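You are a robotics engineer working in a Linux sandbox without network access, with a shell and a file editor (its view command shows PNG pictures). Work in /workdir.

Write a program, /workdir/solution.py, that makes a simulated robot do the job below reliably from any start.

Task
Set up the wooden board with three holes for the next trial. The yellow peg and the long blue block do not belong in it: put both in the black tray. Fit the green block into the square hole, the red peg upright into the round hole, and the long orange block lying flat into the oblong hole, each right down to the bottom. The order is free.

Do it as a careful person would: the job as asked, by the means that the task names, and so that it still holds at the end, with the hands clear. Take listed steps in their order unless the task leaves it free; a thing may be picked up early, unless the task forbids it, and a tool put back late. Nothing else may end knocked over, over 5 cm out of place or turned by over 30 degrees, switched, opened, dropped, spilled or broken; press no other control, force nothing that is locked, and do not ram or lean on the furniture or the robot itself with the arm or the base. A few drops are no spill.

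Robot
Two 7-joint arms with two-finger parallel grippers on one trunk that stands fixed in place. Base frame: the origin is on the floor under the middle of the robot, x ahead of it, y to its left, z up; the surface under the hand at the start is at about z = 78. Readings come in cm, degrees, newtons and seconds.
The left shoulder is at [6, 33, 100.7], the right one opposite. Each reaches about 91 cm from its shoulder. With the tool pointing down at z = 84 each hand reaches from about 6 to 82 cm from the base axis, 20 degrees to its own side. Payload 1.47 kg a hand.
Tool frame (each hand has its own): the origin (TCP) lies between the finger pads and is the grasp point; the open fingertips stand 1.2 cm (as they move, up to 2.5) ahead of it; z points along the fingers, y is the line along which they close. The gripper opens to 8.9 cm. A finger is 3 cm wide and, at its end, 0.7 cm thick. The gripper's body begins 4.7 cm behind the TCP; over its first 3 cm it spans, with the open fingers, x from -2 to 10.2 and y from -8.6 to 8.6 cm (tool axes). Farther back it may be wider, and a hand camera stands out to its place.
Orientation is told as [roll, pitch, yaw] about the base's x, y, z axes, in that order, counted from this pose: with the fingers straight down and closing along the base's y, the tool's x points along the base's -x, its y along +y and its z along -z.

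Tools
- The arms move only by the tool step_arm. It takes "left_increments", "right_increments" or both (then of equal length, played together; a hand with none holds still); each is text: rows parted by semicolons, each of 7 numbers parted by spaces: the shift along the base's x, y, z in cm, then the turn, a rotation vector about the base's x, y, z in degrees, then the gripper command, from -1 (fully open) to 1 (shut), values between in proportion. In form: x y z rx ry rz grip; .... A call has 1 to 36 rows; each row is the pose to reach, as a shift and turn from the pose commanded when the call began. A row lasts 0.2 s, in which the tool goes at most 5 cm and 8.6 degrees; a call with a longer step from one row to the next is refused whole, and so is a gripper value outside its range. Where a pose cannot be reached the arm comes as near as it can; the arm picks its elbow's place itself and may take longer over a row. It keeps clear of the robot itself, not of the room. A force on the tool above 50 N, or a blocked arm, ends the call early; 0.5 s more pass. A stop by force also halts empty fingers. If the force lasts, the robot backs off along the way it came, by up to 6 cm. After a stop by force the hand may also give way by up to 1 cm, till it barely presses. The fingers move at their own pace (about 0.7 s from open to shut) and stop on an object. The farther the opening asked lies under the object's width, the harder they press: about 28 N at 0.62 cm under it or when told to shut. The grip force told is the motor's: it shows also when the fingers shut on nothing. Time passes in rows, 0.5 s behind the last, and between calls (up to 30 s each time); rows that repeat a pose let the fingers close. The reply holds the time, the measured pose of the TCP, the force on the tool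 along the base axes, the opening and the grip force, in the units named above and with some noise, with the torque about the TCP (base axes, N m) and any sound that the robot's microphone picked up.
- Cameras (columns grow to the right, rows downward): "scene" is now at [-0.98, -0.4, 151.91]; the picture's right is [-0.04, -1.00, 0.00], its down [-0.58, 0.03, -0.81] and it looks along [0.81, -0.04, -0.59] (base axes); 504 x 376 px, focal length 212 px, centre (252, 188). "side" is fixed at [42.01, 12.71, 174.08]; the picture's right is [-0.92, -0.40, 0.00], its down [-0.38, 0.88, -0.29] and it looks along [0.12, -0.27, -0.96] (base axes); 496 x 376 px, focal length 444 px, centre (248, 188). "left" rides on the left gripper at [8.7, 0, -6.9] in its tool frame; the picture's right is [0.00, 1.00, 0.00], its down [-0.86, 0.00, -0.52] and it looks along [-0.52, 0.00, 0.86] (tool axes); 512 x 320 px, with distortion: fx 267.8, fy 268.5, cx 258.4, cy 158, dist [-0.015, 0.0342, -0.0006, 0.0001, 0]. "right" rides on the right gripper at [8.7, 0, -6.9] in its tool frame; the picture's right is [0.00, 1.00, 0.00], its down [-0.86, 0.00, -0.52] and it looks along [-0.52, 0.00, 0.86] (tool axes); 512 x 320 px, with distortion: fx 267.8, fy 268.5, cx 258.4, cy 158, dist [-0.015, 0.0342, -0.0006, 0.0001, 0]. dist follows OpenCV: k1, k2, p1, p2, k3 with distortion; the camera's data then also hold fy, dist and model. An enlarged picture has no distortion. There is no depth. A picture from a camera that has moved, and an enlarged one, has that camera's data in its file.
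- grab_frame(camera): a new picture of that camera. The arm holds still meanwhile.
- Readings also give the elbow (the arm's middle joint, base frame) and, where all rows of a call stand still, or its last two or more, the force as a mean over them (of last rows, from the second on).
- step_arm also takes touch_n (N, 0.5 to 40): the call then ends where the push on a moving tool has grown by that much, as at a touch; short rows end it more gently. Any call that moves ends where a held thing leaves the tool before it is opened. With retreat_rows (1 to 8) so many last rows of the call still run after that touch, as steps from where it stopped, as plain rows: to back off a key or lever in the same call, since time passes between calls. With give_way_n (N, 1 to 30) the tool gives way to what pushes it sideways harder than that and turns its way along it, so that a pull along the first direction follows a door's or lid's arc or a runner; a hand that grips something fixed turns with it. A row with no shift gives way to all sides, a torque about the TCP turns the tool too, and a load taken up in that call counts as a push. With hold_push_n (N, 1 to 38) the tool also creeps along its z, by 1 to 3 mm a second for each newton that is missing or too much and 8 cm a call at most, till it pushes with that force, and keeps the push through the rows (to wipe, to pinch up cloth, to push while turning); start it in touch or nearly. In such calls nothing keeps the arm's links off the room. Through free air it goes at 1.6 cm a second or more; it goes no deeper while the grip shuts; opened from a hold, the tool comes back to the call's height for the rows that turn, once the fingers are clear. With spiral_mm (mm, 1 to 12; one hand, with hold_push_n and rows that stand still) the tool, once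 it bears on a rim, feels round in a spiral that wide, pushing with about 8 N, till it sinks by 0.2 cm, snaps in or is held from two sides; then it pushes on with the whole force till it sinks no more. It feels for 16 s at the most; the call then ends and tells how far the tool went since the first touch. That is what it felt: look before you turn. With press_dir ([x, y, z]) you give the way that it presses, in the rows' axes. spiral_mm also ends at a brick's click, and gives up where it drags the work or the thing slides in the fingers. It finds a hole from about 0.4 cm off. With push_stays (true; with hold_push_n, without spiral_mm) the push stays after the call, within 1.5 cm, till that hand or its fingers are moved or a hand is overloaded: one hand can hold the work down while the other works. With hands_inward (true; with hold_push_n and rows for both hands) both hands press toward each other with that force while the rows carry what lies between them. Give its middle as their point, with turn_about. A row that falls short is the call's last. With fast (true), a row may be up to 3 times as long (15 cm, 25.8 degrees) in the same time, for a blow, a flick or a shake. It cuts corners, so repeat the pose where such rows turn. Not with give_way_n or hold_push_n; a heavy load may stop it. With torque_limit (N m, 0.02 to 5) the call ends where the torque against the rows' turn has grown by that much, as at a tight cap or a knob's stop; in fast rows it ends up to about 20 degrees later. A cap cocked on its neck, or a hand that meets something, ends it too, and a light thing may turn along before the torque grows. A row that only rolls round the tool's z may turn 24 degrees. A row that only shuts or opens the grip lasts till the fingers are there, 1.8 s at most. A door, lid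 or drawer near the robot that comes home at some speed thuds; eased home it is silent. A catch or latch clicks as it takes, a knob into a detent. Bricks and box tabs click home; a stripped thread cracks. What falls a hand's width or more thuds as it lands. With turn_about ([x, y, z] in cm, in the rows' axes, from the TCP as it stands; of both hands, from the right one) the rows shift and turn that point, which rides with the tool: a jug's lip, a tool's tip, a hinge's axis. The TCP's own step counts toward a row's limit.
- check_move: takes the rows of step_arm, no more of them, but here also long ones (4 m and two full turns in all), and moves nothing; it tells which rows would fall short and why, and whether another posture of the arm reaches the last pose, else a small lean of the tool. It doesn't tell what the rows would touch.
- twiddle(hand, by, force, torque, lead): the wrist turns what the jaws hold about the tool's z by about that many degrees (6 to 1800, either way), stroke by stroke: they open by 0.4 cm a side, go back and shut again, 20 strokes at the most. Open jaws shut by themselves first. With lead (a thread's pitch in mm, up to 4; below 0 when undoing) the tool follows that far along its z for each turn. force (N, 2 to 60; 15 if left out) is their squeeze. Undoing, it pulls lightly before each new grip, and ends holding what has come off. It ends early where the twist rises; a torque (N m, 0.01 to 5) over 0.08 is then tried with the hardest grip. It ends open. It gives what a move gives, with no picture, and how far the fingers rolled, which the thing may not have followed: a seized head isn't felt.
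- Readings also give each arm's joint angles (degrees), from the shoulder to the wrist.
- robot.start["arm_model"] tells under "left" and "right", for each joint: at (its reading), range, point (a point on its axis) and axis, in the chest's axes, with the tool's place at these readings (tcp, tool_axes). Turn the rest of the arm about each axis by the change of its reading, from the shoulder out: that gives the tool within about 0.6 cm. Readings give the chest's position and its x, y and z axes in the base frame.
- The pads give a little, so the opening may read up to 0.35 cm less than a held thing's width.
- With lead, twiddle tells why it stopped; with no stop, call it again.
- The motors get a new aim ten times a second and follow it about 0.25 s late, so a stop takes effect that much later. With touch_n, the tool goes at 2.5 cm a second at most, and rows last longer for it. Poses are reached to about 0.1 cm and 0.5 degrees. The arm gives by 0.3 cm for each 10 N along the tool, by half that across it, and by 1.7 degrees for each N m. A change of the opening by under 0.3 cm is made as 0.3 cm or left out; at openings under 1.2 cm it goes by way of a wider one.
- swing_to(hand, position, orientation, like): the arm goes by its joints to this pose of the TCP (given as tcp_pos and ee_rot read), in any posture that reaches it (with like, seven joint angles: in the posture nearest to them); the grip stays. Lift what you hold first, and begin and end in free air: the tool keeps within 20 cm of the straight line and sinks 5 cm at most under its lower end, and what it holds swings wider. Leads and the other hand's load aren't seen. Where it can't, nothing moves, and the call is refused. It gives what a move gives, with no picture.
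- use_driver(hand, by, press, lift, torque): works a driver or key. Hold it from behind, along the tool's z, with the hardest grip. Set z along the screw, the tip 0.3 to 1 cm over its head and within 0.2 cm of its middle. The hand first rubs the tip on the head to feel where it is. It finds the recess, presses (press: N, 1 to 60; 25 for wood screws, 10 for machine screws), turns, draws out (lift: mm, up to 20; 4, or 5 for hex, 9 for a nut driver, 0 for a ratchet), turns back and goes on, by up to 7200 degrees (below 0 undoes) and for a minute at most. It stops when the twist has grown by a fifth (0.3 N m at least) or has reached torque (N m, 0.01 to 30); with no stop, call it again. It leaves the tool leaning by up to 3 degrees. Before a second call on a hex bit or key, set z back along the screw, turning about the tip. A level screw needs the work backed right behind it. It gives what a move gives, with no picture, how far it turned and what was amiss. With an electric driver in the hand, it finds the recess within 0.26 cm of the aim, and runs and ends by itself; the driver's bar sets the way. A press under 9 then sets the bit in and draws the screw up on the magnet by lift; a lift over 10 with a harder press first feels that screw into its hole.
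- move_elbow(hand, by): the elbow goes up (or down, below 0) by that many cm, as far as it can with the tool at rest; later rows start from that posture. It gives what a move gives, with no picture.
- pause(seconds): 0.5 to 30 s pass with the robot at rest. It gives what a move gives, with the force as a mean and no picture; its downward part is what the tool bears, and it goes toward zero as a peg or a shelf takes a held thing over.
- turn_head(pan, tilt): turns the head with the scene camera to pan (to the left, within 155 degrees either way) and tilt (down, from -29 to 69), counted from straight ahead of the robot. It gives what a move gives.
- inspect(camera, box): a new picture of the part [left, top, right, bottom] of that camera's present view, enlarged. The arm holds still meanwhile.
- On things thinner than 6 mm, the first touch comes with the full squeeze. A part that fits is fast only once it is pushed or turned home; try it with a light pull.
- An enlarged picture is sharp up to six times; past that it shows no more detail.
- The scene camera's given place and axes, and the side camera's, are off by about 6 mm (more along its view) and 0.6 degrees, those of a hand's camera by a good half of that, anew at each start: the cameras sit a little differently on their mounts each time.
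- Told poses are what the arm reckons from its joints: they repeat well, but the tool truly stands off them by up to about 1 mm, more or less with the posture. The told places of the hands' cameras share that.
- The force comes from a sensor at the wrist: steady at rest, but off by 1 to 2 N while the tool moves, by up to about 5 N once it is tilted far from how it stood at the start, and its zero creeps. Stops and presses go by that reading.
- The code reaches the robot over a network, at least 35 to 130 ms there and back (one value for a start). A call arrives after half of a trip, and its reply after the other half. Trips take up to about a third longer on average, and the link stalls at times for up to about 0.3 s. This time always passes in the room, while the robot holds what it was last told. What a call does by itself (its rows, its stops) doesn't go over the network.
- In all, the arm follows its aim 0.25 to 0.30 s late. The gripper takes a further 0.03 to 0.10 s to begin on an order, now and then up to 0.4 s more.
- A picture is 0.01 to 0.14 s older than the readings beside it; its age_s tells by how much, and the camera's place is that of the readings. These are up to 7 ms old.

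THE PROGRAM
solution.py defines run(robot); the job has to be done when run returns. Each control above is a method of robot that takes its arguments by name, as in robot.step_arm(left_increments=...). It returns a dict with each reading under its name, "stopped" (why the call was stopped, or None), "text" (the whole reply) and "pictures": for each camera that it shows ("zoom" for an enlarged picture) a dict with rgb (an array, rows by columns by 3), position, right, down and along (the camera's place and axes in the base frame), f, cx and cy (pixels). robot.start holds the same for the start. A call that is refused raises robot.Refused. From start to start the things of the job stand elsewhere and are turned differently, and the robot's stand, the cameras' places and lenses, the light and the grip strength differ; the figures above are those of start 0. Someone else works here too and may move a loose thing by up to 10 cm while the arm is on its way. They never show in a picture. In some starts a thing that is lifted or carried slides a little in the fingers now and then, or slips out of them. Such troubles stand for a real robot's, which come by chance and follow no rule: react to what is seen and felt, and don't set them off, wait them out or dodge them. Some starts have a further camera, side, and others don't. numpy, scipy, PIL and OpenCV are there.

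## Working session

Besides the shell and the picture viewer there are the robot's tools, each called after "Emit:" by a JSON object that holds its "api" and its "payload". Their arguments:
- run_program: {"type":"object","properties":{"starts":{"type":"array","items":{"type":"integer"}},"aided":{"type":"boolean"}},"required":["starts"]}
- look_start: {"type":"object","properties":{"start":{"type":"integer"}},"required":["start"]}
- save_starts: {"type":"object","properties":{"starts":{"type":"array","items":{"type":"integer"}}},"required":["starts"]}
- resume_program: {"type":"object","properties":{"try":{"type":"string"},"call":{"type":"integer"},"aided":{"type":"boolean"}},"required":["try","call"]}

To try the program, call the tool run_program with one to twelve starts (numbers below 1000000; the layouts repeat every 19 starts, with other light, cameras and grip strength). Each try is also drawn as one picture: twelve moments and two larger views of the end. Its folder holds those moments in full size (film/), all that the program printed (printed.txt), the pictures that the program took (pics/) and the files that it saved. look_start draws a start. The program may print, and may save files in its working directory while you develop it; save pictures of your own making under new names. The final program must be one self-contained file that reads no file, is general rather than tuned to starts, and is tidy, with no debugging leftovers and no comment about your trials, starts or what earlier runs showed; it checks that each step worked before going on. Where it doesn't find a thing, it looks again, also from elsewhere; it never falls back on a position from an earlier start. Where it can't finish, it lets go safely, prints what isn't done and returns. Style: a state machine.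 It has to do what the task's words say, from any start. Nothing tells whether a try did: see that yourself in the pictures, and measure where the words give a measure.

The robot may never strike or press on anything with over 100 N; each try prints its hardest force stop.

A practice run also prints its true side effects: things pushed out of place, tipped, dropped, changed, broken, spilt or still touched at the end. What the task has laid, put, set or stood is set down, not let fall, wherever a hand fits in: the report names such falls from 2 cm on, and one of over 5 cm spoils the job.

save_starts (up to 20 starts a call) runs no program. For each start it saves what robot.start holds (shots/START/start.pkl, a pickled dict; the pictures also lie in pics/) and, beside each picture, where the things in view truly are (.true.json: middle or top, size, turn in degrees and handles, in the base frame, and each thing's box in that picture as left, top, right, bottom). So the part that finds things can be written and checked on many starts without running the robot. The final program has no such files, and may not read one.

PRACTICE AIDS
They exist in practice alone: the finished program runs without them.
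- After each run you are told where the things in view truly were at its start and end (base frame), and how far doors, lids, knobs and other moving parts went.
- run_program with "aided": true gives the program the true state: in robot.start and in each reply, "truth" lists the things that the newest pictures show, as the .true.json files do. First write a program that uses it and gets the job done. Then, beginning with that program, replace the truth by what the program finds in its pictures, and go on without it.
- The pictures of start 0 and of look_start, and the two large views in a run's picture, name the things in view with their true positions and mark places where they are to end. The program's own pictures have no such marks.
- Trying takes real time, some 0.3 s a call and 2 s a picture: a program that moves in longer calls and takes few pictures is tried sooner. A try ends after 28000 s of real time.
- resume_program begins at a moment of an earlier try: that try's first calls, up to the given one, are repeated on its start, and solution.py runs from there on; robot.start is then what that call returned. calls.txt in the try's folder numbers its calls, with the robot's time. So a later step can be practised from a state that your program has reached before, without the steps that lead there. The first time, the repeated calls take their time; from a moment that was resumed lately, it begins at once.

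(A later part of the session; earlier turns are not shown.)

```bash
cd /workdir && ls && cat build.sh && wc -l src/*.py && cat src/a_base.py src/b_shape.py
```

```text
__pycache__
build.sh
col.py
dev.py
ed.py
inhand.py
lg.py
m.png
m0.png
m1.png
mleft0.png
mleft1.png
mont.py
mounts.pkl
mright0.png
mright1.png
mside0.png
mside1.png
pics
recm.py
runs
shots
solution.py
src
src_v0
start0
summ.py
t1.py
t10.py
t11.py
t12.py
t2.py
t2b.py
t3.py
t4.py
t5.py
t5b.py
t6.py
t7.py
t8.py
t9.py
#!/bin/bash
# build.sh [dev [hook.py]]
cd /workdir
cat src/a_base.py src/b_shape.py src/c_view.py src/d_find.py src/e_arm.py src/f_plan.py src/g_job.py > solution.py
if [ "$1" = dev ]; then cat src/z_dev.py >> solution.py; [ -n "$2" ] && cat $2 >> solution.py; fi
python -m py_compile solution.py && wc -l solution.py
  122 src/a_base.py
  148 src/aided1.py
  138 src/b_shape.py
  306 src/c_view.py
  221 src/d_find.py
  196 src/e_arm.py
  163 src/f_plan.py
  345 src/g_job.py
   24 src/rec.py
   87 src/z_dev.py
 1750 total
"""Sets up the fitting board: yellow peg and blue block go to the black tray;
green block, red peg and orange block go into their holes.

Lengths are in cm, angles in degrees, poses are 4x4 matrices in the base frame.
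Things are found by fitting their solid shapes to colours and edges, first in
the head camera and then, close up, in a hand camera that is calibrated on the
board. `Job` is the state machine that does the work.
"""
import collections
import copy
import itertools

import cv2
import numpy as np
from scipy.ndimage import map_coordinates
from scipy.spatial.transform import Rotation

UP = np.array([0.0, 0.0, 1.0])
TABLE_Z = 78.0
WORK_AREA = ((26.0, 98.0), (-68.0, 58.0))

BOARD_SIZE = (6.4, 20.0, 2.6)
HOLE_DEPTH = 1.8
# For each piece, its hole: place along the board, and size across and along it.
HOLES = {"orange": (5.3, 3.4, 6.4), "green": (-6.8, 3.4, 3.4), "red": (-1.5, 3.4, 3.4)}
TRAY_SIZE = (16.8, 11.8, 3.2)
TRAY_INSIDE = (14.6, 9.6)
TRAY_FLOOR = 0.4
PIECE_WIDTH = 3.0


# ------------------------------------------------------------------ geometry

def wrap(angle):
    return (angle + 180.0) % 360.0 - 180.0


def norm(vector, axis=-1):
    return np.linalg.norm(vector, axis=axis)


def unit(vector):
    vector = np.asarray(vector, float)
    return vector / np.maximum(norm(vector), 1e-9)[..., None]


def turn(vector):
    """Rotation matrix of a rotation vector (or of many)."""
    return Rotation.from_rotvec(vector, degrees=True).as_matrix()


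def turn_vector(rotation):
    return Rotation.from_matrix(rotation).as_rotvec(degrees=True)


def yawed(angle):
    return turn(np.multiply.outer(angle, UP))


def heading(angle):
    return yawed(angle)[..., 0]


def bearing(vector):
    return np.degrees(np.arctan2(vector[..., 1], vector[..., 0]))


def angle_between(a, b):
    return np.degrees(np.arccos(np.clip(np.sum(unit(a) * unit(b), -1), -1.0, 1.0)))


def pose(position, rotation=np.eye(3)):
    """One pose, or a stack of them."""
    position = np.asarray(position, float)
    out = np.zeros(np.broadcast_shapes(position.shape[:-1], rotation.shape[:-2]) + (4, 4))
    out[..., :3, :3], out[..., :3, 3], out[..., 3, 3] = rotation, position, 1.0
    return out


def place_of(frame):
    return frame[..., :3, 3]


def axes_of(frame):
    return frame[..., :3, :3]


def inverse(frame):
    return pose(-axes_of(frame).T @ place_of(frame), axes_of(frame).T)


def carried(frame, points):
    """Points given in a frame (or in each of many), in that frame's parent."""
    return np.asarray(points) @ np.swapaxes(axes_of(frame), -1, -2) + place_of(frame)[..., None, :]


def within(frame, points):
    """Points given in a frame's parent, in that frame."""
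    return (points - place_of(frame)) @ axes_of(frame)


def shifted(frame, shift):
    return pose(place_of(frame) + shift, axes_of(frame))


def nudged(frame, step, axes=np.eye(3)):
    """The frame shifted by step[:3] and turned about its origin by step[3:], along given axes."""
    step = np.asarray(step, float)
    return pose(place_of(frame) + step[..., :3] @ axes.T, turn(step[..., 3:] @ axes.T) @ axes_of(frame))


def grid(*ticks):
    return np.stack(np.meshgrid(*ticks, indexing="ij"), -1).reshape(-1, len(ticks)).astype(float)


def steps(reach, step):
    count = int(round(reach / step))
    return np.arange(-count, count + 1) * step


def ramp(value, low, high):
    return np.clip((value - low) / (high - low), 0.0, 1.0)


# -------------------------------------------------------------------- shapes

# Lowest and highest hue, least saturation, least brightness.
COLOURS = {
    "red": (-14.0, 9.5, 0.45, 0.14),
    "orange": (9.0, 23.5, 0.45, 0.22),
    "yellow": (35.0, 57.0, 0.68, 0.22),
    "green": (82.0, 162.0, 0.28, 0.09),
    "blue": (225.0, 261.0, 0.25, 0.03),
    "wood": (24.0, 50.0, 0.22, 0.25),
    "mat": (195.0, 223.0, 0.2, 0.12),
}
# The hues of a glossy side that mirrors the mat or the wood.
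TINGES = {"red": (-48.0, 24.0), "orange": (-10.0, 24.0), "green": (75.0, 182.0), "blue": (225.0, 290.0)}


def rectangle(across, along, y=0.0):
    return np.array([[1, -1], [1, 1], [-1, 1], [-1, -1]]) * [across / 2, along / 2] + [0.0, y]


def circle(diameter, y=0.0):
    return heading(np.arange(24) * 15.0)[:, :2] * diameter / 2 + [0.0, y]


def rounded(across, along, radius):
    corners = rectangle(across - 2 * radius, along - 2 * radius)
    return np.vstack([corner + radius * heading(90.0 * (k - 1) + np.arange(4) * 30.0)[:, :2]
                      for k, corner in enumerate(corners)])


class Shape:
    """A solid as samples of its edges and of its coloured skin, about its middle."""

    def __init__(self, colour, size, is_round=False, chamfer=0.09):
        self.colour, self.size, self.is_round, self.chamfer = colour, np.array(size, float), is_round, chamfer
        self.spacing = max(0.4, self.size.max() / 30)
        self.edges, self.skin = np.zeros((0, 15)), np.zeros((0, 6))

    def add_edge(self, start, end, normals, smooth=False, rim=False):
        """Rows: point, direction, both faces' normals, length, only-an-outline, rim of a hole."""
        count = max(1, int(norm(end - start) / self.spacing))
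        points = start + np.outer((np.arange(count) + 0.5) / count, end - start)
        rest = [*unit(end - start), *normals[0], *normals[1], norm(end - start) / count, smooth, rim]
        self.edges = np.vstack([self.edges, np.hstack([points, np.tile(rest, (count, 1))])])

    def add_prism(self, top, foot=None):
        """The edges of a convex body with these outlines on top and underneath."""
        top = np.insert(top, 2, self.size[2] / 2, axis=1)
        foot = np.insert(top[:, :2] if foot is None else foot, 2, -self.size[2] / 2, axis=1)
        walls = unit(np.cross(np.roll(top, -1, 0) - top, top - foot))
        for k in range(len(top)):
            self.add_edge(top[k - 1], top[k], (UP, walls[k - 1]))
            self.add_edge(foot[k - 1], foot[k], (-UP, walls[k - 1]))
            self.add_edge(foot[k], top[k], (walls[k - 1], walls[k]), smooth=len(top) > 4)

    def add_hole(self, outline):
        rim = np.insert(outline, 2, self.size[2] / 2, axis=1)
        for k in range(len(rim)):
            inward = unit(np.cross(UP, rim[k] - rim[k - 1]))
            self.add_edge(rim[k - 1], rim[k], (UP, inward), rim=True)

    def add_skin(self, points, normals):
        self.skin = np.vstack([self.skin, np.hstack([points, np.broadcast_to(normals, points.shape)])])

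    def corners(self):
        """Points whose hull is the solid."""
        outline = circle(self.size[0]) if self.is_round else rectangle(*self.size[:2])
        return np.vstack([np.insert(outline, 2, z * self.size[2] / 2, axis=1) for z in (-1, 1)])

    def half_extents(self, rotation):
        """Half the size of the box round the turned solid (or round each of many)."""
        return abs(self.corners() @ np.swapaxes(rotation, -1, -2)).max(-2)

    def part(self, edges, skin=slice(None)):
        part = copy.copy(self)
        part.edges, part.skin = self.edges[edges], self.skin[skin]
        return part

    def above(self, frame, height):
        """The part of the shape that, at this pose, lies above a height."""
        return self.part(*(carried(frame, rows[:, :3])[:, 2] > height for rows in (self.edges, self.skin)))


def make_piece(colour, length, is_round=False):
    """A block or peg; its length lies along its own z."""
    shape = Shape(colour, (PIECE_WIDTH, PIECE_WIDTH, length), is_round)
    shape.add_prism(circle(PIECE_WIDTH) if is_round else rectangle(PIECE_WIDTH, PIECE_WIDTH))
    across, along = np.array([-0.9, 0.0, 0.9]), np.arange(0.6 - length / 2, length / 2 - 0.5, 0.8)
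    for side in (-1, 1):
        shape.add_skin(grid(across, across, [side * length / 2]), side * UP)
    for angle in np.arange(0, 360, 30 if is_round else 90):
        wall = grid([PIECE_WIDTH / 2], [0.0] if is_round else across, along)
        shape.add_skin(wall @ yawed(angle).T, heading(angle))
    return shape


def make_board():
    shape = Shape("wood", BOARD_SIZE, chamfer=0.13)
    shape.add_prism(rectangle(*BOARD_SIZE[:2]))
    for name, (y, across, along) in HOLES.items():
        shape.add_hole(circle(across, y) if name == "red" else rectangle(across, along, y))
    shape.add_skin(grid([-2.45, 2.45], steps(9.0, 1.5), [BOARD_SIZE[2] / 2]), UP)
    return shape


def make_tray():
    shape = Shape("black", TRAY_SIZE)
    shape.add_prism(rounded(*TRAY_SIZE[:2], 1.4), rounded(*np.add(TRAY_INSIDE, 0.4), 1.0))
    shape.add_skin(grid(steps(6.9, 2.3), steps(4.6, 2.3), [TRAY_SIZE[2] / 2]), UP)
    return shape


PIECES = {
    "yellow": make_piece("yellow", 6.0, is_round=True),
    "blue": make_piece("blue", 6.0),
    "orange": make_piece("orange", 6.0),
    "green": make_piece("green", 3.0),
    "red": make_piece("red", 6.0, is_round=True),
}
SHAPES = {**PIECES, "board": make_board(), "tray": make_tray()}
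HOLDERS = ("board", "tray")
HOLDER = {name: "board" if name in HOLES else "tray" for name in PIECES}
LYING = turn([90.0, 0.0, 0.0])


def fingertip(opening):
    """How far the fingertips stand ahead of the TCP at this opening."""
    return np.interp(opening, [0.0, 1.8, 3.1, 4.0, 4.9, 6.7, 8.9], [2.42, 2.51, 2.49, 2.41, 2.32, 1.95, 1.2])


def finger_boxes(opening):
    """Both fingers as boxes (x, y and z ranges) in the tool frame, from the tips back."""
    tip, gap = fingertip(opening), opening / 2
    parts = ((0.75, 0.0, 2.0), (1.35, 2.0, 4.2), (3.8, 4.2, 7.5))
    return [((-1.55, 1.55), (side * gap, side * (gap + thick)), (tip - back, tip - front))
            for side in (-1, 1) for thick, front, back in parts]
```

```bash
cd /workdir && cat src/c_view.py src/d_find.py
```

```text
# ------------------------------------------------------------------ pictures

EDGE_BINS = 12


class View:
    """An undistorted picture with its camera; from a hand, also with the tool's pose."""

    def __init__(self, picture, tool=None, opening=0.0, mount=np.zeros(6)):
        rgb = np.asarray(picture["rgb"], np.float32) / 255
        self.light = cv2.GaussianBlur(rgb ** 2.2, (0, 0), 0.7)
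        rgb = cv2.GaussianBlur(rgb, (0, 0), 0.8)
        self.lab, self.hsv = cv2.cvtColor(rgb, cv2.COLOR_RGB2Lab), cv2.cvtColor(rgb, cv2.COLOR_RGB2HSV)
        self.height, self.width = rgb.shape[:2]
        self.focal, self.centre = picture["f"], np.array([picture["cx"], picture["cy"]]) - 0.5
        axes = np.array([picture["right"], picture["down"], picture["along"]]).T
        self.told = pose(picture["position"], Rotation.from_matrix(axes).as_matrix())
        self.tool, self.opening, self.cache = tool, opening, {}
        self.set_mount(mount)

    def set_mount(self, mount):
        """Corrects the camera's told pose by a shift and a turn in its own axes."""
        self.camera = nudged(self.told, mount, axes_of(self.told))

    def project(self, points):
        local = within(self.camera, points)
        return self.focal * local[..., :2] / np.maximum(local[..., 2:], 0.1) + self.centre

    def scale(self, point):
        """Pixels per cm at this point."""
        return self.focal / max(within(self.camera, point)[2], 1.0)

    def lookup(self, pixels):
        """Rows, columns and whether the pixels lie in the picture."""
        u, v = np.rint(pixels[..., 0]).astype(int), np.rint(pixels[..., 1]).astype(int)
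        inside = (u > 1) & (u < self.width - 2) & (v > 1) & (v < self.height - 2)
        return np.clip(v, 0, self.height - 1), np.clip(u, 0, self.width - 1), inside

    def outline(self, points):
        """Mask of the convex body that these points span."""
        mask = np.zeros((self.height, self.width), np.uint8)
        cv2.fillConvexPoly(mask, cv2.convexHull(np.rint(self.project(points)).astype(np.int32)), 1)
        return mask

    def colour(self, name, pure=False):
        """For each pixel, from 0 to 1, how well it has this colour or, unless `pure`, a tinge of it."""
        if (name, pure) not in self.cache:
            hue, saturation, value = cv2.split(self.hsv)
            if name == "black":
                match = ramp(-saturation * value, -0.16, -0.10) * ramp(-value, -0.72, -0.55)
            else:
                low, high, least_saturation, least_value = COLOURS[name]
                low, high = (low, high) if pure else TINGES.get(name, (low, high))
                match = (ramp((high - low) / 2 - abs(wrap(hue - (low + high) / 2)), -1.5, 1.5)
                         * ramp(saturation - least_saturation, -0.08, 0.08)
                         * ramp(value / least_value, 0.7, 1.3))
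            self.cache[name, pure] = match.astype(np.float32)
        return self.cache[name, pure]

    def fingers(self):
        if "fingers" not in self.cache:
            mask = np.zeros((self.height, self.width), np.uint8)
            if self.tool is not None:
                for box in finger_boxes(self.opening):
                    mask |= self.outline(carried(self.tool, grid(*box)))
                mask = widened(mask, self.focal / 45)
            self.cache["fingers"] = mask > 0
        return self.cache["fingers"]

    def hidden(self, shape, held=False):
        """Pixels where the fingers or a piece may stand in front of this shape."""
        key = ("hidden", shape.colour, held)
        if key not in self.cache:
            mask = np.zeros_like(self.fingers()) if held else self.fingers()
            if shape.colour not in PIECES:
                pieces = np.max([self.colour(name) for name in PIECES], axis=0) > 0.6
                pieces &= (self.colour("wood") < 0.5) | (self.hsv[..., 1] > 0.8)
                solid = cv2.morphologyEx(pieces.astype(np.uint8), cv2.MORPH_OPEN, np.ones((5, 5)))
                mask = mask | (widened(solid, 2) > 0)
            self.cache[key] = mask
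        return self.cache[key]

    def edges(self, slack):
        """For each direction and pixel, how surely an edge runs within `slack` pixels."""
        slack = max(1, int(round(slack)))
        if slack not in self.cache:
            gx, gy = (cv2.Sobel(self.lab, cv2.CV_32F, k, 1 - k, scale=1 / 8) for k in (1, 0))
            xx, xy, yy = (gx * gx).sum(2), (gx * gy).sum(2), (gy * gy).sum(2)
            power, across = np.hypot(xx - yy, 2 * xy), np.arctan2(2 * xy, xx - yy) / 2
            strength = power / (power + 2.0 ** 2)
            maps = []
            for k in range(EDGE_BINS):
                sharp = (strength * np.sin(across - k * np.pi / EDGE_BINS) ** 16).astype(np.float32)
                maps.append(np.max([sharp, 0.9 * widened(sharp, slack), 0.5 * widened(sharp, 2 * slack)], 0))
            self.cache[slack] = np.array(maps)
        return self.cache[slack]


def widened(mask, radius):
    size = 2 * int(round(radius)) + 1
    return cv2.dilate(mask, cv2.getStructuringElement(cv2.MORPH_ELLIPSE, (size, size)))


def edges_in_view(edges, frames, view):
    """For edge samples at these poses: pixels, outward normals, lengths in view, which are outline."""
    sight = within_each(frames, place_of(view.camera))[..., None, :] - edges[:, :3]
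    first, second = (sight * edges[:, 6:9]).sum(-1) > 0, (sight * edges[:, 9:12]).sum(-1) > 0
    smooth, rim = edges[:, 13] > 0, edges[:, 14] > 0
    pixels = view.project(carried(frames, edges[:, :3]))
    along = view.project(carried(frames, edges[:, :3] + 0.01 * edges[:, 3:6])) - pixels
    away = np.where(rim[:, None], edges[:, 9:12], edges[:, 6:9] + edges[:, 9:12])
    away = view.project(carried(frames, edges[:, :3] + 0.01 * away)) - pixels
    normals = unit(along[..., ::-1] * [1, -1])
    normals *= np.where((normals * away).sum(-1) < 0, -1, 1)[..., None]
    visible = np.where(smooth, first ^ second, first | second)
    return pixels, normals, visible * norm(along) * 100 * edges[:, 12], (first ^ second) & ~rim


def within_each(frames, point):
    return np.einsum("...ij,...i->...j", axes_of(frames), point - place_of(frames))


def average(values, weights, seen, unseen):
    """Weighted mean along the last axis, counting what is not seen as `unseen`, at half weight."""
    weights = weights * np.where(seen, 1.0, 0.5)
    return (np.where(seen, values, unseen) * weights).sum(-1) / np.maximum(weights.sum(-1), 1e-9)


def colour_score(shape, frames, view, held=False, stride=1):
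    """How much of the shape's visible skin has its colour."""
    skin = shape.skin[::stride]
    sight = unit(within_each(frames, place_of(view.camera))[..., None, :] - skin[:, :3])
    facing = np.maximum((sight * skin[:, 3:]).sum(-1), 0.0)
    v, u, inside = view.lookup(view.project(carried(frames, skin[:, :3])))
    seen = inside & ~view.hidden(shape, held)[v, u]
    tinged, pure = (average(view.colour(shape.colour, pure)[v, u], facing, seen, 0.5) for pure in (False, True))
    return tinged * (0.85 * ramp(pure, 0.0, 0.3) + 0.15 * pure)


def edge_score(shape, frames, view, slack, held=False, stride=1):
    """How much of the shape's edges is there, less what of its colour lies outside of it."""
    scale = view.scale(place_of(frames).reshape(-1, 3).mean(0))
    pixels, normals, lengths, outline = edges_in_view(shape.edges[::stride], frames, view)
    hidden = view.hidden(shape, held)
    v, u, inside = view.lookup(pixels)
    direction = np.rint((bearing(normals) + 90) / 180 * EDGE_BINS).astype(int) % EDGE_BINS
    weights = lengths * np.where(outline | (shape.edges[::stride, 14] > 0), 1.0, 0.4)
    found = average(view.edges(slack * scale)[direction, v, u], weights, inside & ~hidden[v, u], 0.3)
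    if shape.colour == "wood":
        return found
    v, u, inside = view.lookup(pixels + normals * (slack + 0.3) * scale)
    beside = (view.colour(shape.colour)[v, u] + view.colour(shape.colour, pure=True)[v, u]) / 2
    spill = average(beside, lengths * outline, inside & ~hidden[v, u], 0.1)
    return found * (1 - 0.7 * spill)


def score(shape, frames, views, slack, held=False, stride=1):
    """From 0 to 1, how well the shape at each of these poses explains the views."""
    scores = np.ones(len(frames))
    for start, view in itertools.product(range(0, len(frames), 2000), views):
        part = frames[start:start + 2000]
        scores[start:start + 2000] *= (colour_score(shape, part, view, held, stride) ** 2
                                       * edge_score(shape, part, view, slack, held, stride))
    return scores ** (1 / len(views))


def best_of(shape, frames, views, slack, count=1, apart=1.5, held=False):
    """The best few poses that lie apart, as (score, pose), thinned out on a part of the samples."""
    if len(frames) > 5000:
        match = np.concatenate([np.min([colour_score(shape, part, view, held, 3) for view in views], 0)
                                for part in np.array_split(frames, len(frames) // 5000)])
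        frames = frames[match >= min(0.75, 0.85 * match.max())]
    if len(frames) > 5000:
        frames = frames[np.argsort(-score(shape, frames, views, slack, held, 7))[:5000]]
    scores, found = score(shape, frames, views, slack, held), []
    while len(found) < count and len(frames):
        best = scores.argmax()
        found.append((scores[best], frames[best]))
        others = norm(place_of(frames) - place_of(frames[best])) > apart
        frames, scores = frames[others], scores[others]
    return found


def profiles(image, pixels, normals, offsets, breadth):
    """The image's channels along each normal, averaged over a few pixels to both sides."""
    line = pixels[:, None] + normals[:, None] * offsets[:, None]
    side = (normals[:, ::-1] * [1, -1] * breadth[:, None])[:, None]
    spots = np.moveaxis((line + np.multiply.outer(np.linspace(-1, 1, 5), side))[..., ::-1], -1, 0)
    return np.stack([map_coordinates(plane, spots, order=1, mode="nearest").mean(0)
                     for plane in np.moveaxis(np.atleast_3d(image), -1, 0)], -1)


def outline_points(shape, frame, view, outline):
    """The edge samples, drawn in where a chamfer takes the corner off the outline."""
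    edges = shape.edges
    out = unit(np.cross(within(frame, place_of(view.camera)) - edges[:, :3], edges[:, 3:6]))
    out *= np.sign((out * (edges[:, 6:9] + edges[:, 9:12])).sum(1))[:, None]
    share = np.minimum((out * edges[:, 6:9]).sum(1), (out * edges[:, 9:12]).sum(1))
    return edges[:, :3] - out * (shape.chamfer * share * outline * (edges[:, 13] == 0))[:, None]


def match_edges(shape, frame, view, reach, held=False):
    """Looks across each visible edge for the edge in the picture, up to `reach` cm off.

    Gives the samples' points, the pixels found, the normals and the weights."""
    pixels, normals, lengths, outline = edges_in_view(shape.edges, frame, view)
    points, scale = outline_points(shape, frame, view, outline), view.scale(place_of(frame))
    reach = max(2.0, reach * scale)
    offsets = steps(reach + 3.0, 0.5)
    v, u, inside = view.lookup(pixels[:, None] + normals[:, None] * offsets[:, None])
    blocked = ~inside | view.hidden(shape, held)[v, u]
    use = (lengths > 0) & ~blocked[:, abs(offsets) <= 1].any(1)
    points, pixels, normals, blocked, outline = (a[use] for a in (points, pixels, normals, blocked, outline))
    rim = shape.edges[use, 14:] > 0
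    breadth = np.clip(lengths[use] * 0.45, 1.0, 6.0)
    lab, light, match = (profiles(image, pixels, normals, offsets, breadth)
                         for image in (view.lab, view.light, view.colour(shape.colour)))

    change = (lab[:, 7:-3] - lab[:, 3:-7]) / 2
    strength = np.where(rim, np.maximum(-change[..., 0], 0.0), norm(change))
    inner, outer = match[:, :-10, 0], match[:, 10:, 0]
    likely = np.where(outline[:, None], (0.2 + inner) * (1.2 - outer), 0.2 + inner * np.maximum(outer, rim))
    merit = np.sqrt(strength) * likely * np.exp(-0.7 * (offsets[5:-5] / reach) ** 2) * ~blocked[:, 5:-5]
    merit = merit[:, 1:-1] * (strength[:, 1:-1] > strength[:, :-2]) * (strength[:, 1:-1] >= strength[:, 2:])
    rows, best = np.arange(len(points)), merit.argmax(1) + 1

    window = best[:, None] + 5 + np.arange(-4, 5)
    rise = light[rows[:, None], window + 1] - light[rows[:, None], window - 1]
    share = np.maximum((rise * rise.sum(1, keepdims=True)).sum(-1), 0.0) ** 1.5 + 1e-12
    offset = (share * offsets[window]).sum(1) / share.sum(1)
    clear = strength[rows, best] ** 2
    weights = (merit.max(1) > 0) * clear / (clear + np.where(outline, 2.0, 1.2) ** 2)
    return points, pixels + normals * offset[:, None], normals, weights


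def least_squares(misfit, values, spread, weights, cutoff):
    """A few robust Gauss-Newton steps; `spread` is how far each value is expected from zero."""
    values, free = values.copy(), np.flatnonzero(spread)
    for _ in range(3):
        errors = misfit(values)
        slopes = np.array([(misfit(values + 1e-3 * np.eye(len(values))[k]) - errors) / 1e-3 for k in free])
        trust = weights / (1 + (errors / cutoff) ** 2) ** 2 / 0.1 ** 2
        prior = 1 / spread[free] ** 2
        values[free] -= np.linalg.solve((slopes * trust) @ slopes.T + np.diag(prior),
                                        slopes @ (trust * errors) + prior * values[free])
    return values


def edge_errors(matches, frame, view):
    """How far, in cm, the matched edges lie from the shape's at this pose."""
    points, pixels, normals, _ = matches
    return ((view.project(carried(frame, points)) - pixels) * normals).sum(1) / view.scale(place_of(frame))


def refine(shape, frame, views, spread, axes=np.eye(3), held=False):
    """The pose near `frame` that fits the edges best, free by `spread` along and about `axes`."""
    step = np.zeros(6)
    for reach in (0.5, 0.3, 0.2, 0.15):
        matches = [match_edges(shape, nudged(frame, step, axes), view, reach, held) for view in views]

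        def misfit(values):
            moved = nudged(frame, values, axes)
            return np.concatenate([edge_errors(m, moved, view) for m, view in zip(matches, views)])

        step = least_squares(misfit, step, np.array(spread, float), np.concatenate([m[3] for m in matches]), reach / 2)
    return nudged(frame, step, axes)


def agreement(shape, frame, views, held=False):
    """From 0 to 1, which part of the edges in view lies right on an edge of the picture."""
    parts = []
    for view in views:
        matches = match_edges(shape, frame, view, 0.15, held)
        slack = max(0.03 if held else 0.07, 0.9 / view.scale(place_of(frame)))
        parts.append(matches[3] * np.exp(-0.5 * (edge_errors(matches, frame, view) / slack) ** 2))
    parts = np.concatenate(parts)
    return parts.sum() / max(len(parts), 6)


def agreement_both_ways(shape, frame, views):
    """The poorer agreement of the edges that run lengthwise and those that run crosswise."""
    lengthwise = abs(shape.edges[:, 3 + shape.size.argmax()]) > 0.7
    return min(agreement(shape.part(edges), frame, views) for edges in (lengthwise, ~lengthwise))


def calibrate(views, boards, table_z):
    """From views of the board from several sides: the camera's mount error, the board, the misfit."""
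    shape = SHAPES["board"]
    middle = pose([*np.mean([place_of(b)[:2] for b in boards], 0), table_z + BOARD_SIZE[2] / 2], axes_of(boards[0]))
    spread = np.array([0.3, 0.3, 0.3, 0.4, 0.4, 0.4, 3.0, 3.0, 1.0, 0.0, 0.0, 5.0])
    values = np.zeros(12)
    for reach in (0.3, 0.3, 0.2, 0.15):
        matches = [match_edges(shape, board, view, reach) for board, view in zip(boards, views)]

        def misfit(values):
            for view in views:
                view.set_mount(values[:6])
            return np.concatenate([edge_errors(m, nudged(middle, values[6:]), view) for m, view in zip(matches, views)])

        weights = np.concatenate([m[3] for m in matches])
        values = least_squares(misfit, values, spread, weights, 10.0 if not values.any() else reach / 2)
        errors = misfit(values)
        boards = [nudged(middle, values[6:])] * len(views)
    return values[:6], boards[0], np.average(np.minimum(abs(errors), 0.15), weights=weights)


# ------------------------------------------------------------ finding things

LEAST_SCORE, CLEAR_SCORE = 0.35, 0.55


def stances(shape):
    """The ways in which a shape can rest on something level, as stacks of rotations."""
    if shape.colour not in PIECES:
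        return [yawed(np.arange(0, 360 if shape.colour == "wood" else 180, 3.75))]
    standing = yawed(np.zeros(1) if shape.is_round else np.arange(0, 90, 7.5))
    return [standing] + [yawed(np.arange(0, 180, 7.5)) @ LYING] * int(shape.size[2] > PIECE_WIDTH)


def coloured_at(shape, points, views):
    """Which points lie in some view, and look like the shape in every view that shows them."""
    fits, shown = np.ones(len(points), bool), np.zeros(len(points), bool)
    for view in views:
        v, u, inside = view.lookup(view.project(points))
        seen = inside & ~view.fingers()[v, u]
        scale = view.scale(np.append(place_of(view.camera)[:2], TABLE_Z))
        match = widened(view.colour(shape.colour), scale * (0.1 if shape.colour in PIECES else 1.7))
        fits &= ~seen | (match[v, u] > 0.5)
        shown |= seen
    return fits & shown


def fit_level(shape, frame, views):
    """The score and the pose of a shape that is shifted and turned on its level to fit best."""
    is_upright_peg = shape.is_round and abs(frame[2, 2]) > 0.95
    frame = refine(shape, frame, views, (0.5, 0.5, 0.0, 0.0, 0.0, 0.0 if is_upright_peg else 5.0))
    return score(shape, frame[None], views, 0.1 if shape.colour in PIECES else 0.25)[0], frame


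def fit_free(shape, frame, views):
    """The score and the pose of a piece that is also lifted and tilted to fit best."""
    spread = (0.5, 0.5, 0.5, 6.0, 6.0, 0.0 if shape.is_round else 6.0)
    frame = refine(shape, frame, views, spread, axes_of(frame))
    return score(shape, frame[None], views, 0.1)[0], frame


def track(shape, frame, views, reach, swing):
    """The score and the pose of a shape that has at most shifted by `reach` and turned by `swing`."""
    moves = grid(steps(reach, 0.4), steps(reach, 0.4), [0.0], [0.0], [0.0], steps(swing, 3.0))
    return fit_level(shape, best_of(shape, nudged(frame, moves), views, 0.25)[0][1], views)


def around(point, reach):
    return tuple((middle - reach, middle + reach) for middle in point[:2])


def best_first(found):
    return sorted(found, key=lambda item: -item[0])


def find_held(shape, view, expected):
    """The score and the pose, in the tool frame, of a piece that may have slid between the pads."""
    starts, found = [view.tool @ expected], []
    for pitch in steps(40.0, 8.0):
        moves = grid(steps(1.2, 0.3), [0.0], np.arange(-1.2, 2.5, 0.3), [0.0], [pitch], [0.0])
        starts.append(best_of(shape, view.tool @ nudged(expected, moves), [view], 0.15, held=True)[0][1])
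    for frame in starts:
        frame = refine(shape, frame, [view], (0.5, 0.1, 0.5, 0.3, 5.0, 0.7), axes_of(view.tool), held=True)
        quality = score(shape, frame[None], [view], 0.1, held=True)[0]
        change = inverse(starts[0]) @ frame
        doubt = norm(turn_vector(axes_of(change))) / 200 + norm(place_of(change)) / 25
        found.append((quality + 0.3 * agreement(shape, frame, [view], held=True) - doubt, quality, frame))
    _, quality, frame = best_first(found)[0]
    return quality, inverse(view.tool) @ frame


def box_distance(local, half):
    return (abs(local) - half).max(-1)


def clutter(points, views, own=None):
    """From 0 to 1, how surely something stands at each point: no view shows the bare table behind it."""
    filled, shown = np.ones(points.shape[:-1]), np.zeros(points.shape[:-1], bool)
    for view in views:
        v, u, inside = view.lookup(view.project(points))
        seen = inside & ~view.fingers()[v, u]
        if own is not None:
            seen &= widened(view.outline(own), 3)[v, u] == 0
        bare = np.maximum(view.colour("mat"), 0.8 * view.colour("wood"))
        filled = np.where(seen, np.minimum(filled, 1 - bare[v, u]), filled)
        shown |= seen
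    return np.where(shown, filled, 0.1)


class Scene:
    """What is known of the things on the table."""

    def __init__(self):
        self.table_z = TABLE_Z
        self.known = {}
        self.unsure = set()
        self.leads = {name: [] for name in SHAPES}
        self.overview = []

    def note(self, name, frame, sure=True):
        """Records a thing's pose; the pieces in a holder go along with it."""
        if name in HOLDERS and name in self.known and name not in self.unsure:
            for piece in [p for p in PIECES if p in self.known and self.is_over(name, self.known[p])]:
                self.note(piece, frame @ inverse(self.known[name]) @ self.known[piece], piece not in self.unsure)
        self.known[name], self.leads[name] = frame, [place_of(frame)]
        (self.unsure.discard if sure else self.unsure.add)(name)

    def is_over(self, holder, frame):
        return box_distance(within(self.known[holder], place_of(frame))[:2], SHAPES[holder].size[:2] / 2) < 0

    def seat(self, name):
        """The pose of a piece that is right down in its hole."""
        rotation = LYING if name == "orange" else np.eye(3)
        height = BOARD_SIZE[2] / 2 - HOLE_DEPTH + SHAPES[name].half_extents(rotation)[2]
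        return self.known["board"] @ pose([0.0, HOLES[name][0], height], rotation)

    def is_set_like_seat(self, name, rotation, slack):
        board, shape = axes_of(self.known["board"]), SHAPES[name]
        wanted = shape.half_extents(board.T @ axes_of(self.seat(name)))
        return abs(shape.half_extents(board.T @ rotation) - wanted).max(-1) < slack

    def is_in_place(self, name, frame):
        if name in HOLES:
            off = place_of(frame) - place_of(self.seat(name))
            return norm(off[:2]) < 0.6 and off[2] < 0.35 and self.is_set_like_seat(name, axes_of(frame), 0.3)
        local = within(self.known["tray"], carried(frame, SHAPES[name].corners()))
        lowest = local[:, 2].min() + TRAY_SIZE[2] / 2
        return lowest < TRAY_FLOOR + 0.6 and box_distance(local[:, :2], np.array(TRAY_SIZE[:2]) / 2).max() < 0

    def in_sight(self, shape, frame):
        """The shape without the part of it that is sunk in the board."""
        if shape.colour in PIECES and "board" in self.known and self.is_over("board", frame):
            return shape.above(frame, self.table_z + BOARD_SIZE[2] + 0.1)
        return shape

    def supports(self, spots):
        """The heights on which a piece may rest, each with the spots to which it applies."""
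        levels, on_table = [], np.ones(len(spots), bool)
        spots = np.insert(spots, 2, self.table_z, axis=1)
        if "board" in self.known:
            local = within(self.known["board"], spots)[:, :2]
            outside = box_distance(local, np.array(BOARD_SIZE[:2]) / 2)
            in_hole = [box_distance(local - [0, y], np.divide(size, 2)) < 0 for y, *size in HOLES.values()]
            levels += [(BOARD_SIZE[2], outside < 0), (BOARD_SIZE[2] - HOLE_DEPTH, np.any(in_hole, 0))]
            on_table &= outside > -1
        if "tray" in self.known:
            in_tray = box_distance(within(self.known["tray"], spots)[:, :2], np.array(TRAY_INSIDE) / 2) < 0
            levels.append((TRAY_FLOOR, in_tray))
            on_table &= ~in_tray
        return levels + [(0.0, on_table)]

    def search(self, shape, views, area=WORK_AREA, count=1):
        """The best level poses of a shape in these views, as (score, pose), best first."""
        is_piece = shape.colour in PIECES
        step = 0.3 if is_piece else 0.5
        spots = grid(*(np.arange(low, high, step) for low, high in area))
        levels = self.supports(spots) if is_piece else [(0.0, np.ones(len(spots), bool))]
        found = []
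        for rotations, (height, where) in itertools.product(stances(shape), levels):
            middles = np.insert(spots[where], 2, self.table_z + height + shape.half_extents(rotations[0])[2], axis=1)
            middles = middles[coloured_at(shape, middles, views)]
            if len(middles):
                frames = pose(middles[:, None], rotations).reshape(-1, 4, 4)
                part = self.in_sight(shape, frames[0]) if height > TRAY_FLOOR else shape
                found += [(*hit, part) for hit in best_of(part, frames, views, 0.6 * step, count)]
        return best_first([fit_level(part, frame, views) for _, frame, part in best_first(found)[:2 * count + 1]])

    def search_tilted(self, shape, views, area):
        """The best poses of a piece that may lean on something, as (score, pose)."""
        middles = grid(*(np.arange(low, high, 0.5) for low, high in area), self.table_z + np.arange(1.5, 7.0, 0.5))
        for offset in np.vstack([np.eye(3), -np.eye(3)]):
            middles = middles[coloured_at(shape, middles + offset, views)]
        if not len(middles):
            return []
        spins = [0.0] if shape.is_round else np.arange(0, 90, 18)
        angles = grid(np.arange(0, 360, 15), np.arange(10, 91, 16), spins)
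        frames = pose(middles[::1 + len(middles) // 250, None], Rotation.from_euler("ZYZ", angles, degrees=True).as_matrix())
        rough = best_of(shape, frames.reshape(-1, 4, 4), views, 0.3, count=6, apart=0.4)
        return [fit_free(shape, fit_free(shape, frame, views)[1], views) for _, frame in rough]

    def find(self, name, views, area):
        """The pose of a thing in close views, or None."""
        shape = SHAPES[name]
        level = self.search(shape, views, area)[:1]
        found = list(level)
        if name in PIECES:
            found += [fit_free(self.in_sight(shape, frame), frame, views) for _, frame in level]
            if not found or best_first(found)[0][0] < CLEAR_SCORE:
                found += [(quality - 0.1, frame) for quality, frame in self.search_tilted(shape, views, area)]
        quality, best = best_first(found + [(0.0, None)])[0]
        if quality < LEAST_SCORE or quality < self.rival_score(shape, best, views):
            return None
        for merit, frame in level:
            near = norm(place_of(frame) - place_of(best)) < 0.3 and angle_between(frame[2, :3], best[2, :3]) < 5.0
            if near or merit > quality - 0.06:
                return frame
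        return best

    def rival_score(self, shape, frame, views):
        """How well a square block would explain what was taken for a lying peg."""
        if not shape.is_round or abs(frame[2, 2]) > 0.95:
            return 0.0
        found = self.search(make_piece(shape.colour, shape.size[2]), views, around(place_of(frame), 2.0))
        return found[0][0] if found else 0.0

    def room(self, points, without=(), doubt=None):
        """The least distance of a set of points (or of each of many) from the table and the known things.

        Things whose place is unsure are left out, or with `doubt` taken as that much larger."""
        least = points[..., 2] - self.table_z
        for name, frame in self.known.items():
            if name in without or (doubt is None and name in PIECES and name in self.unsure):
                continue
            local = within(frame, points)
            distance = box_distance(local, SHAPES[name].size / 2)
            if name == "tray":
                hollow = box_distance(local - (TRAY_FLOOR + TRAY_SIZE[2] / 2) * UP, [*np.divide(TRAY_INSIDE, 2), TRAY_SIZE[2]])
                distance = np.maximum(distance, -hollow)
            least = np.minimum(least, distance - (doubt if doubt and name in self.unsure else 0.0))
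        return least.min(-1)
```

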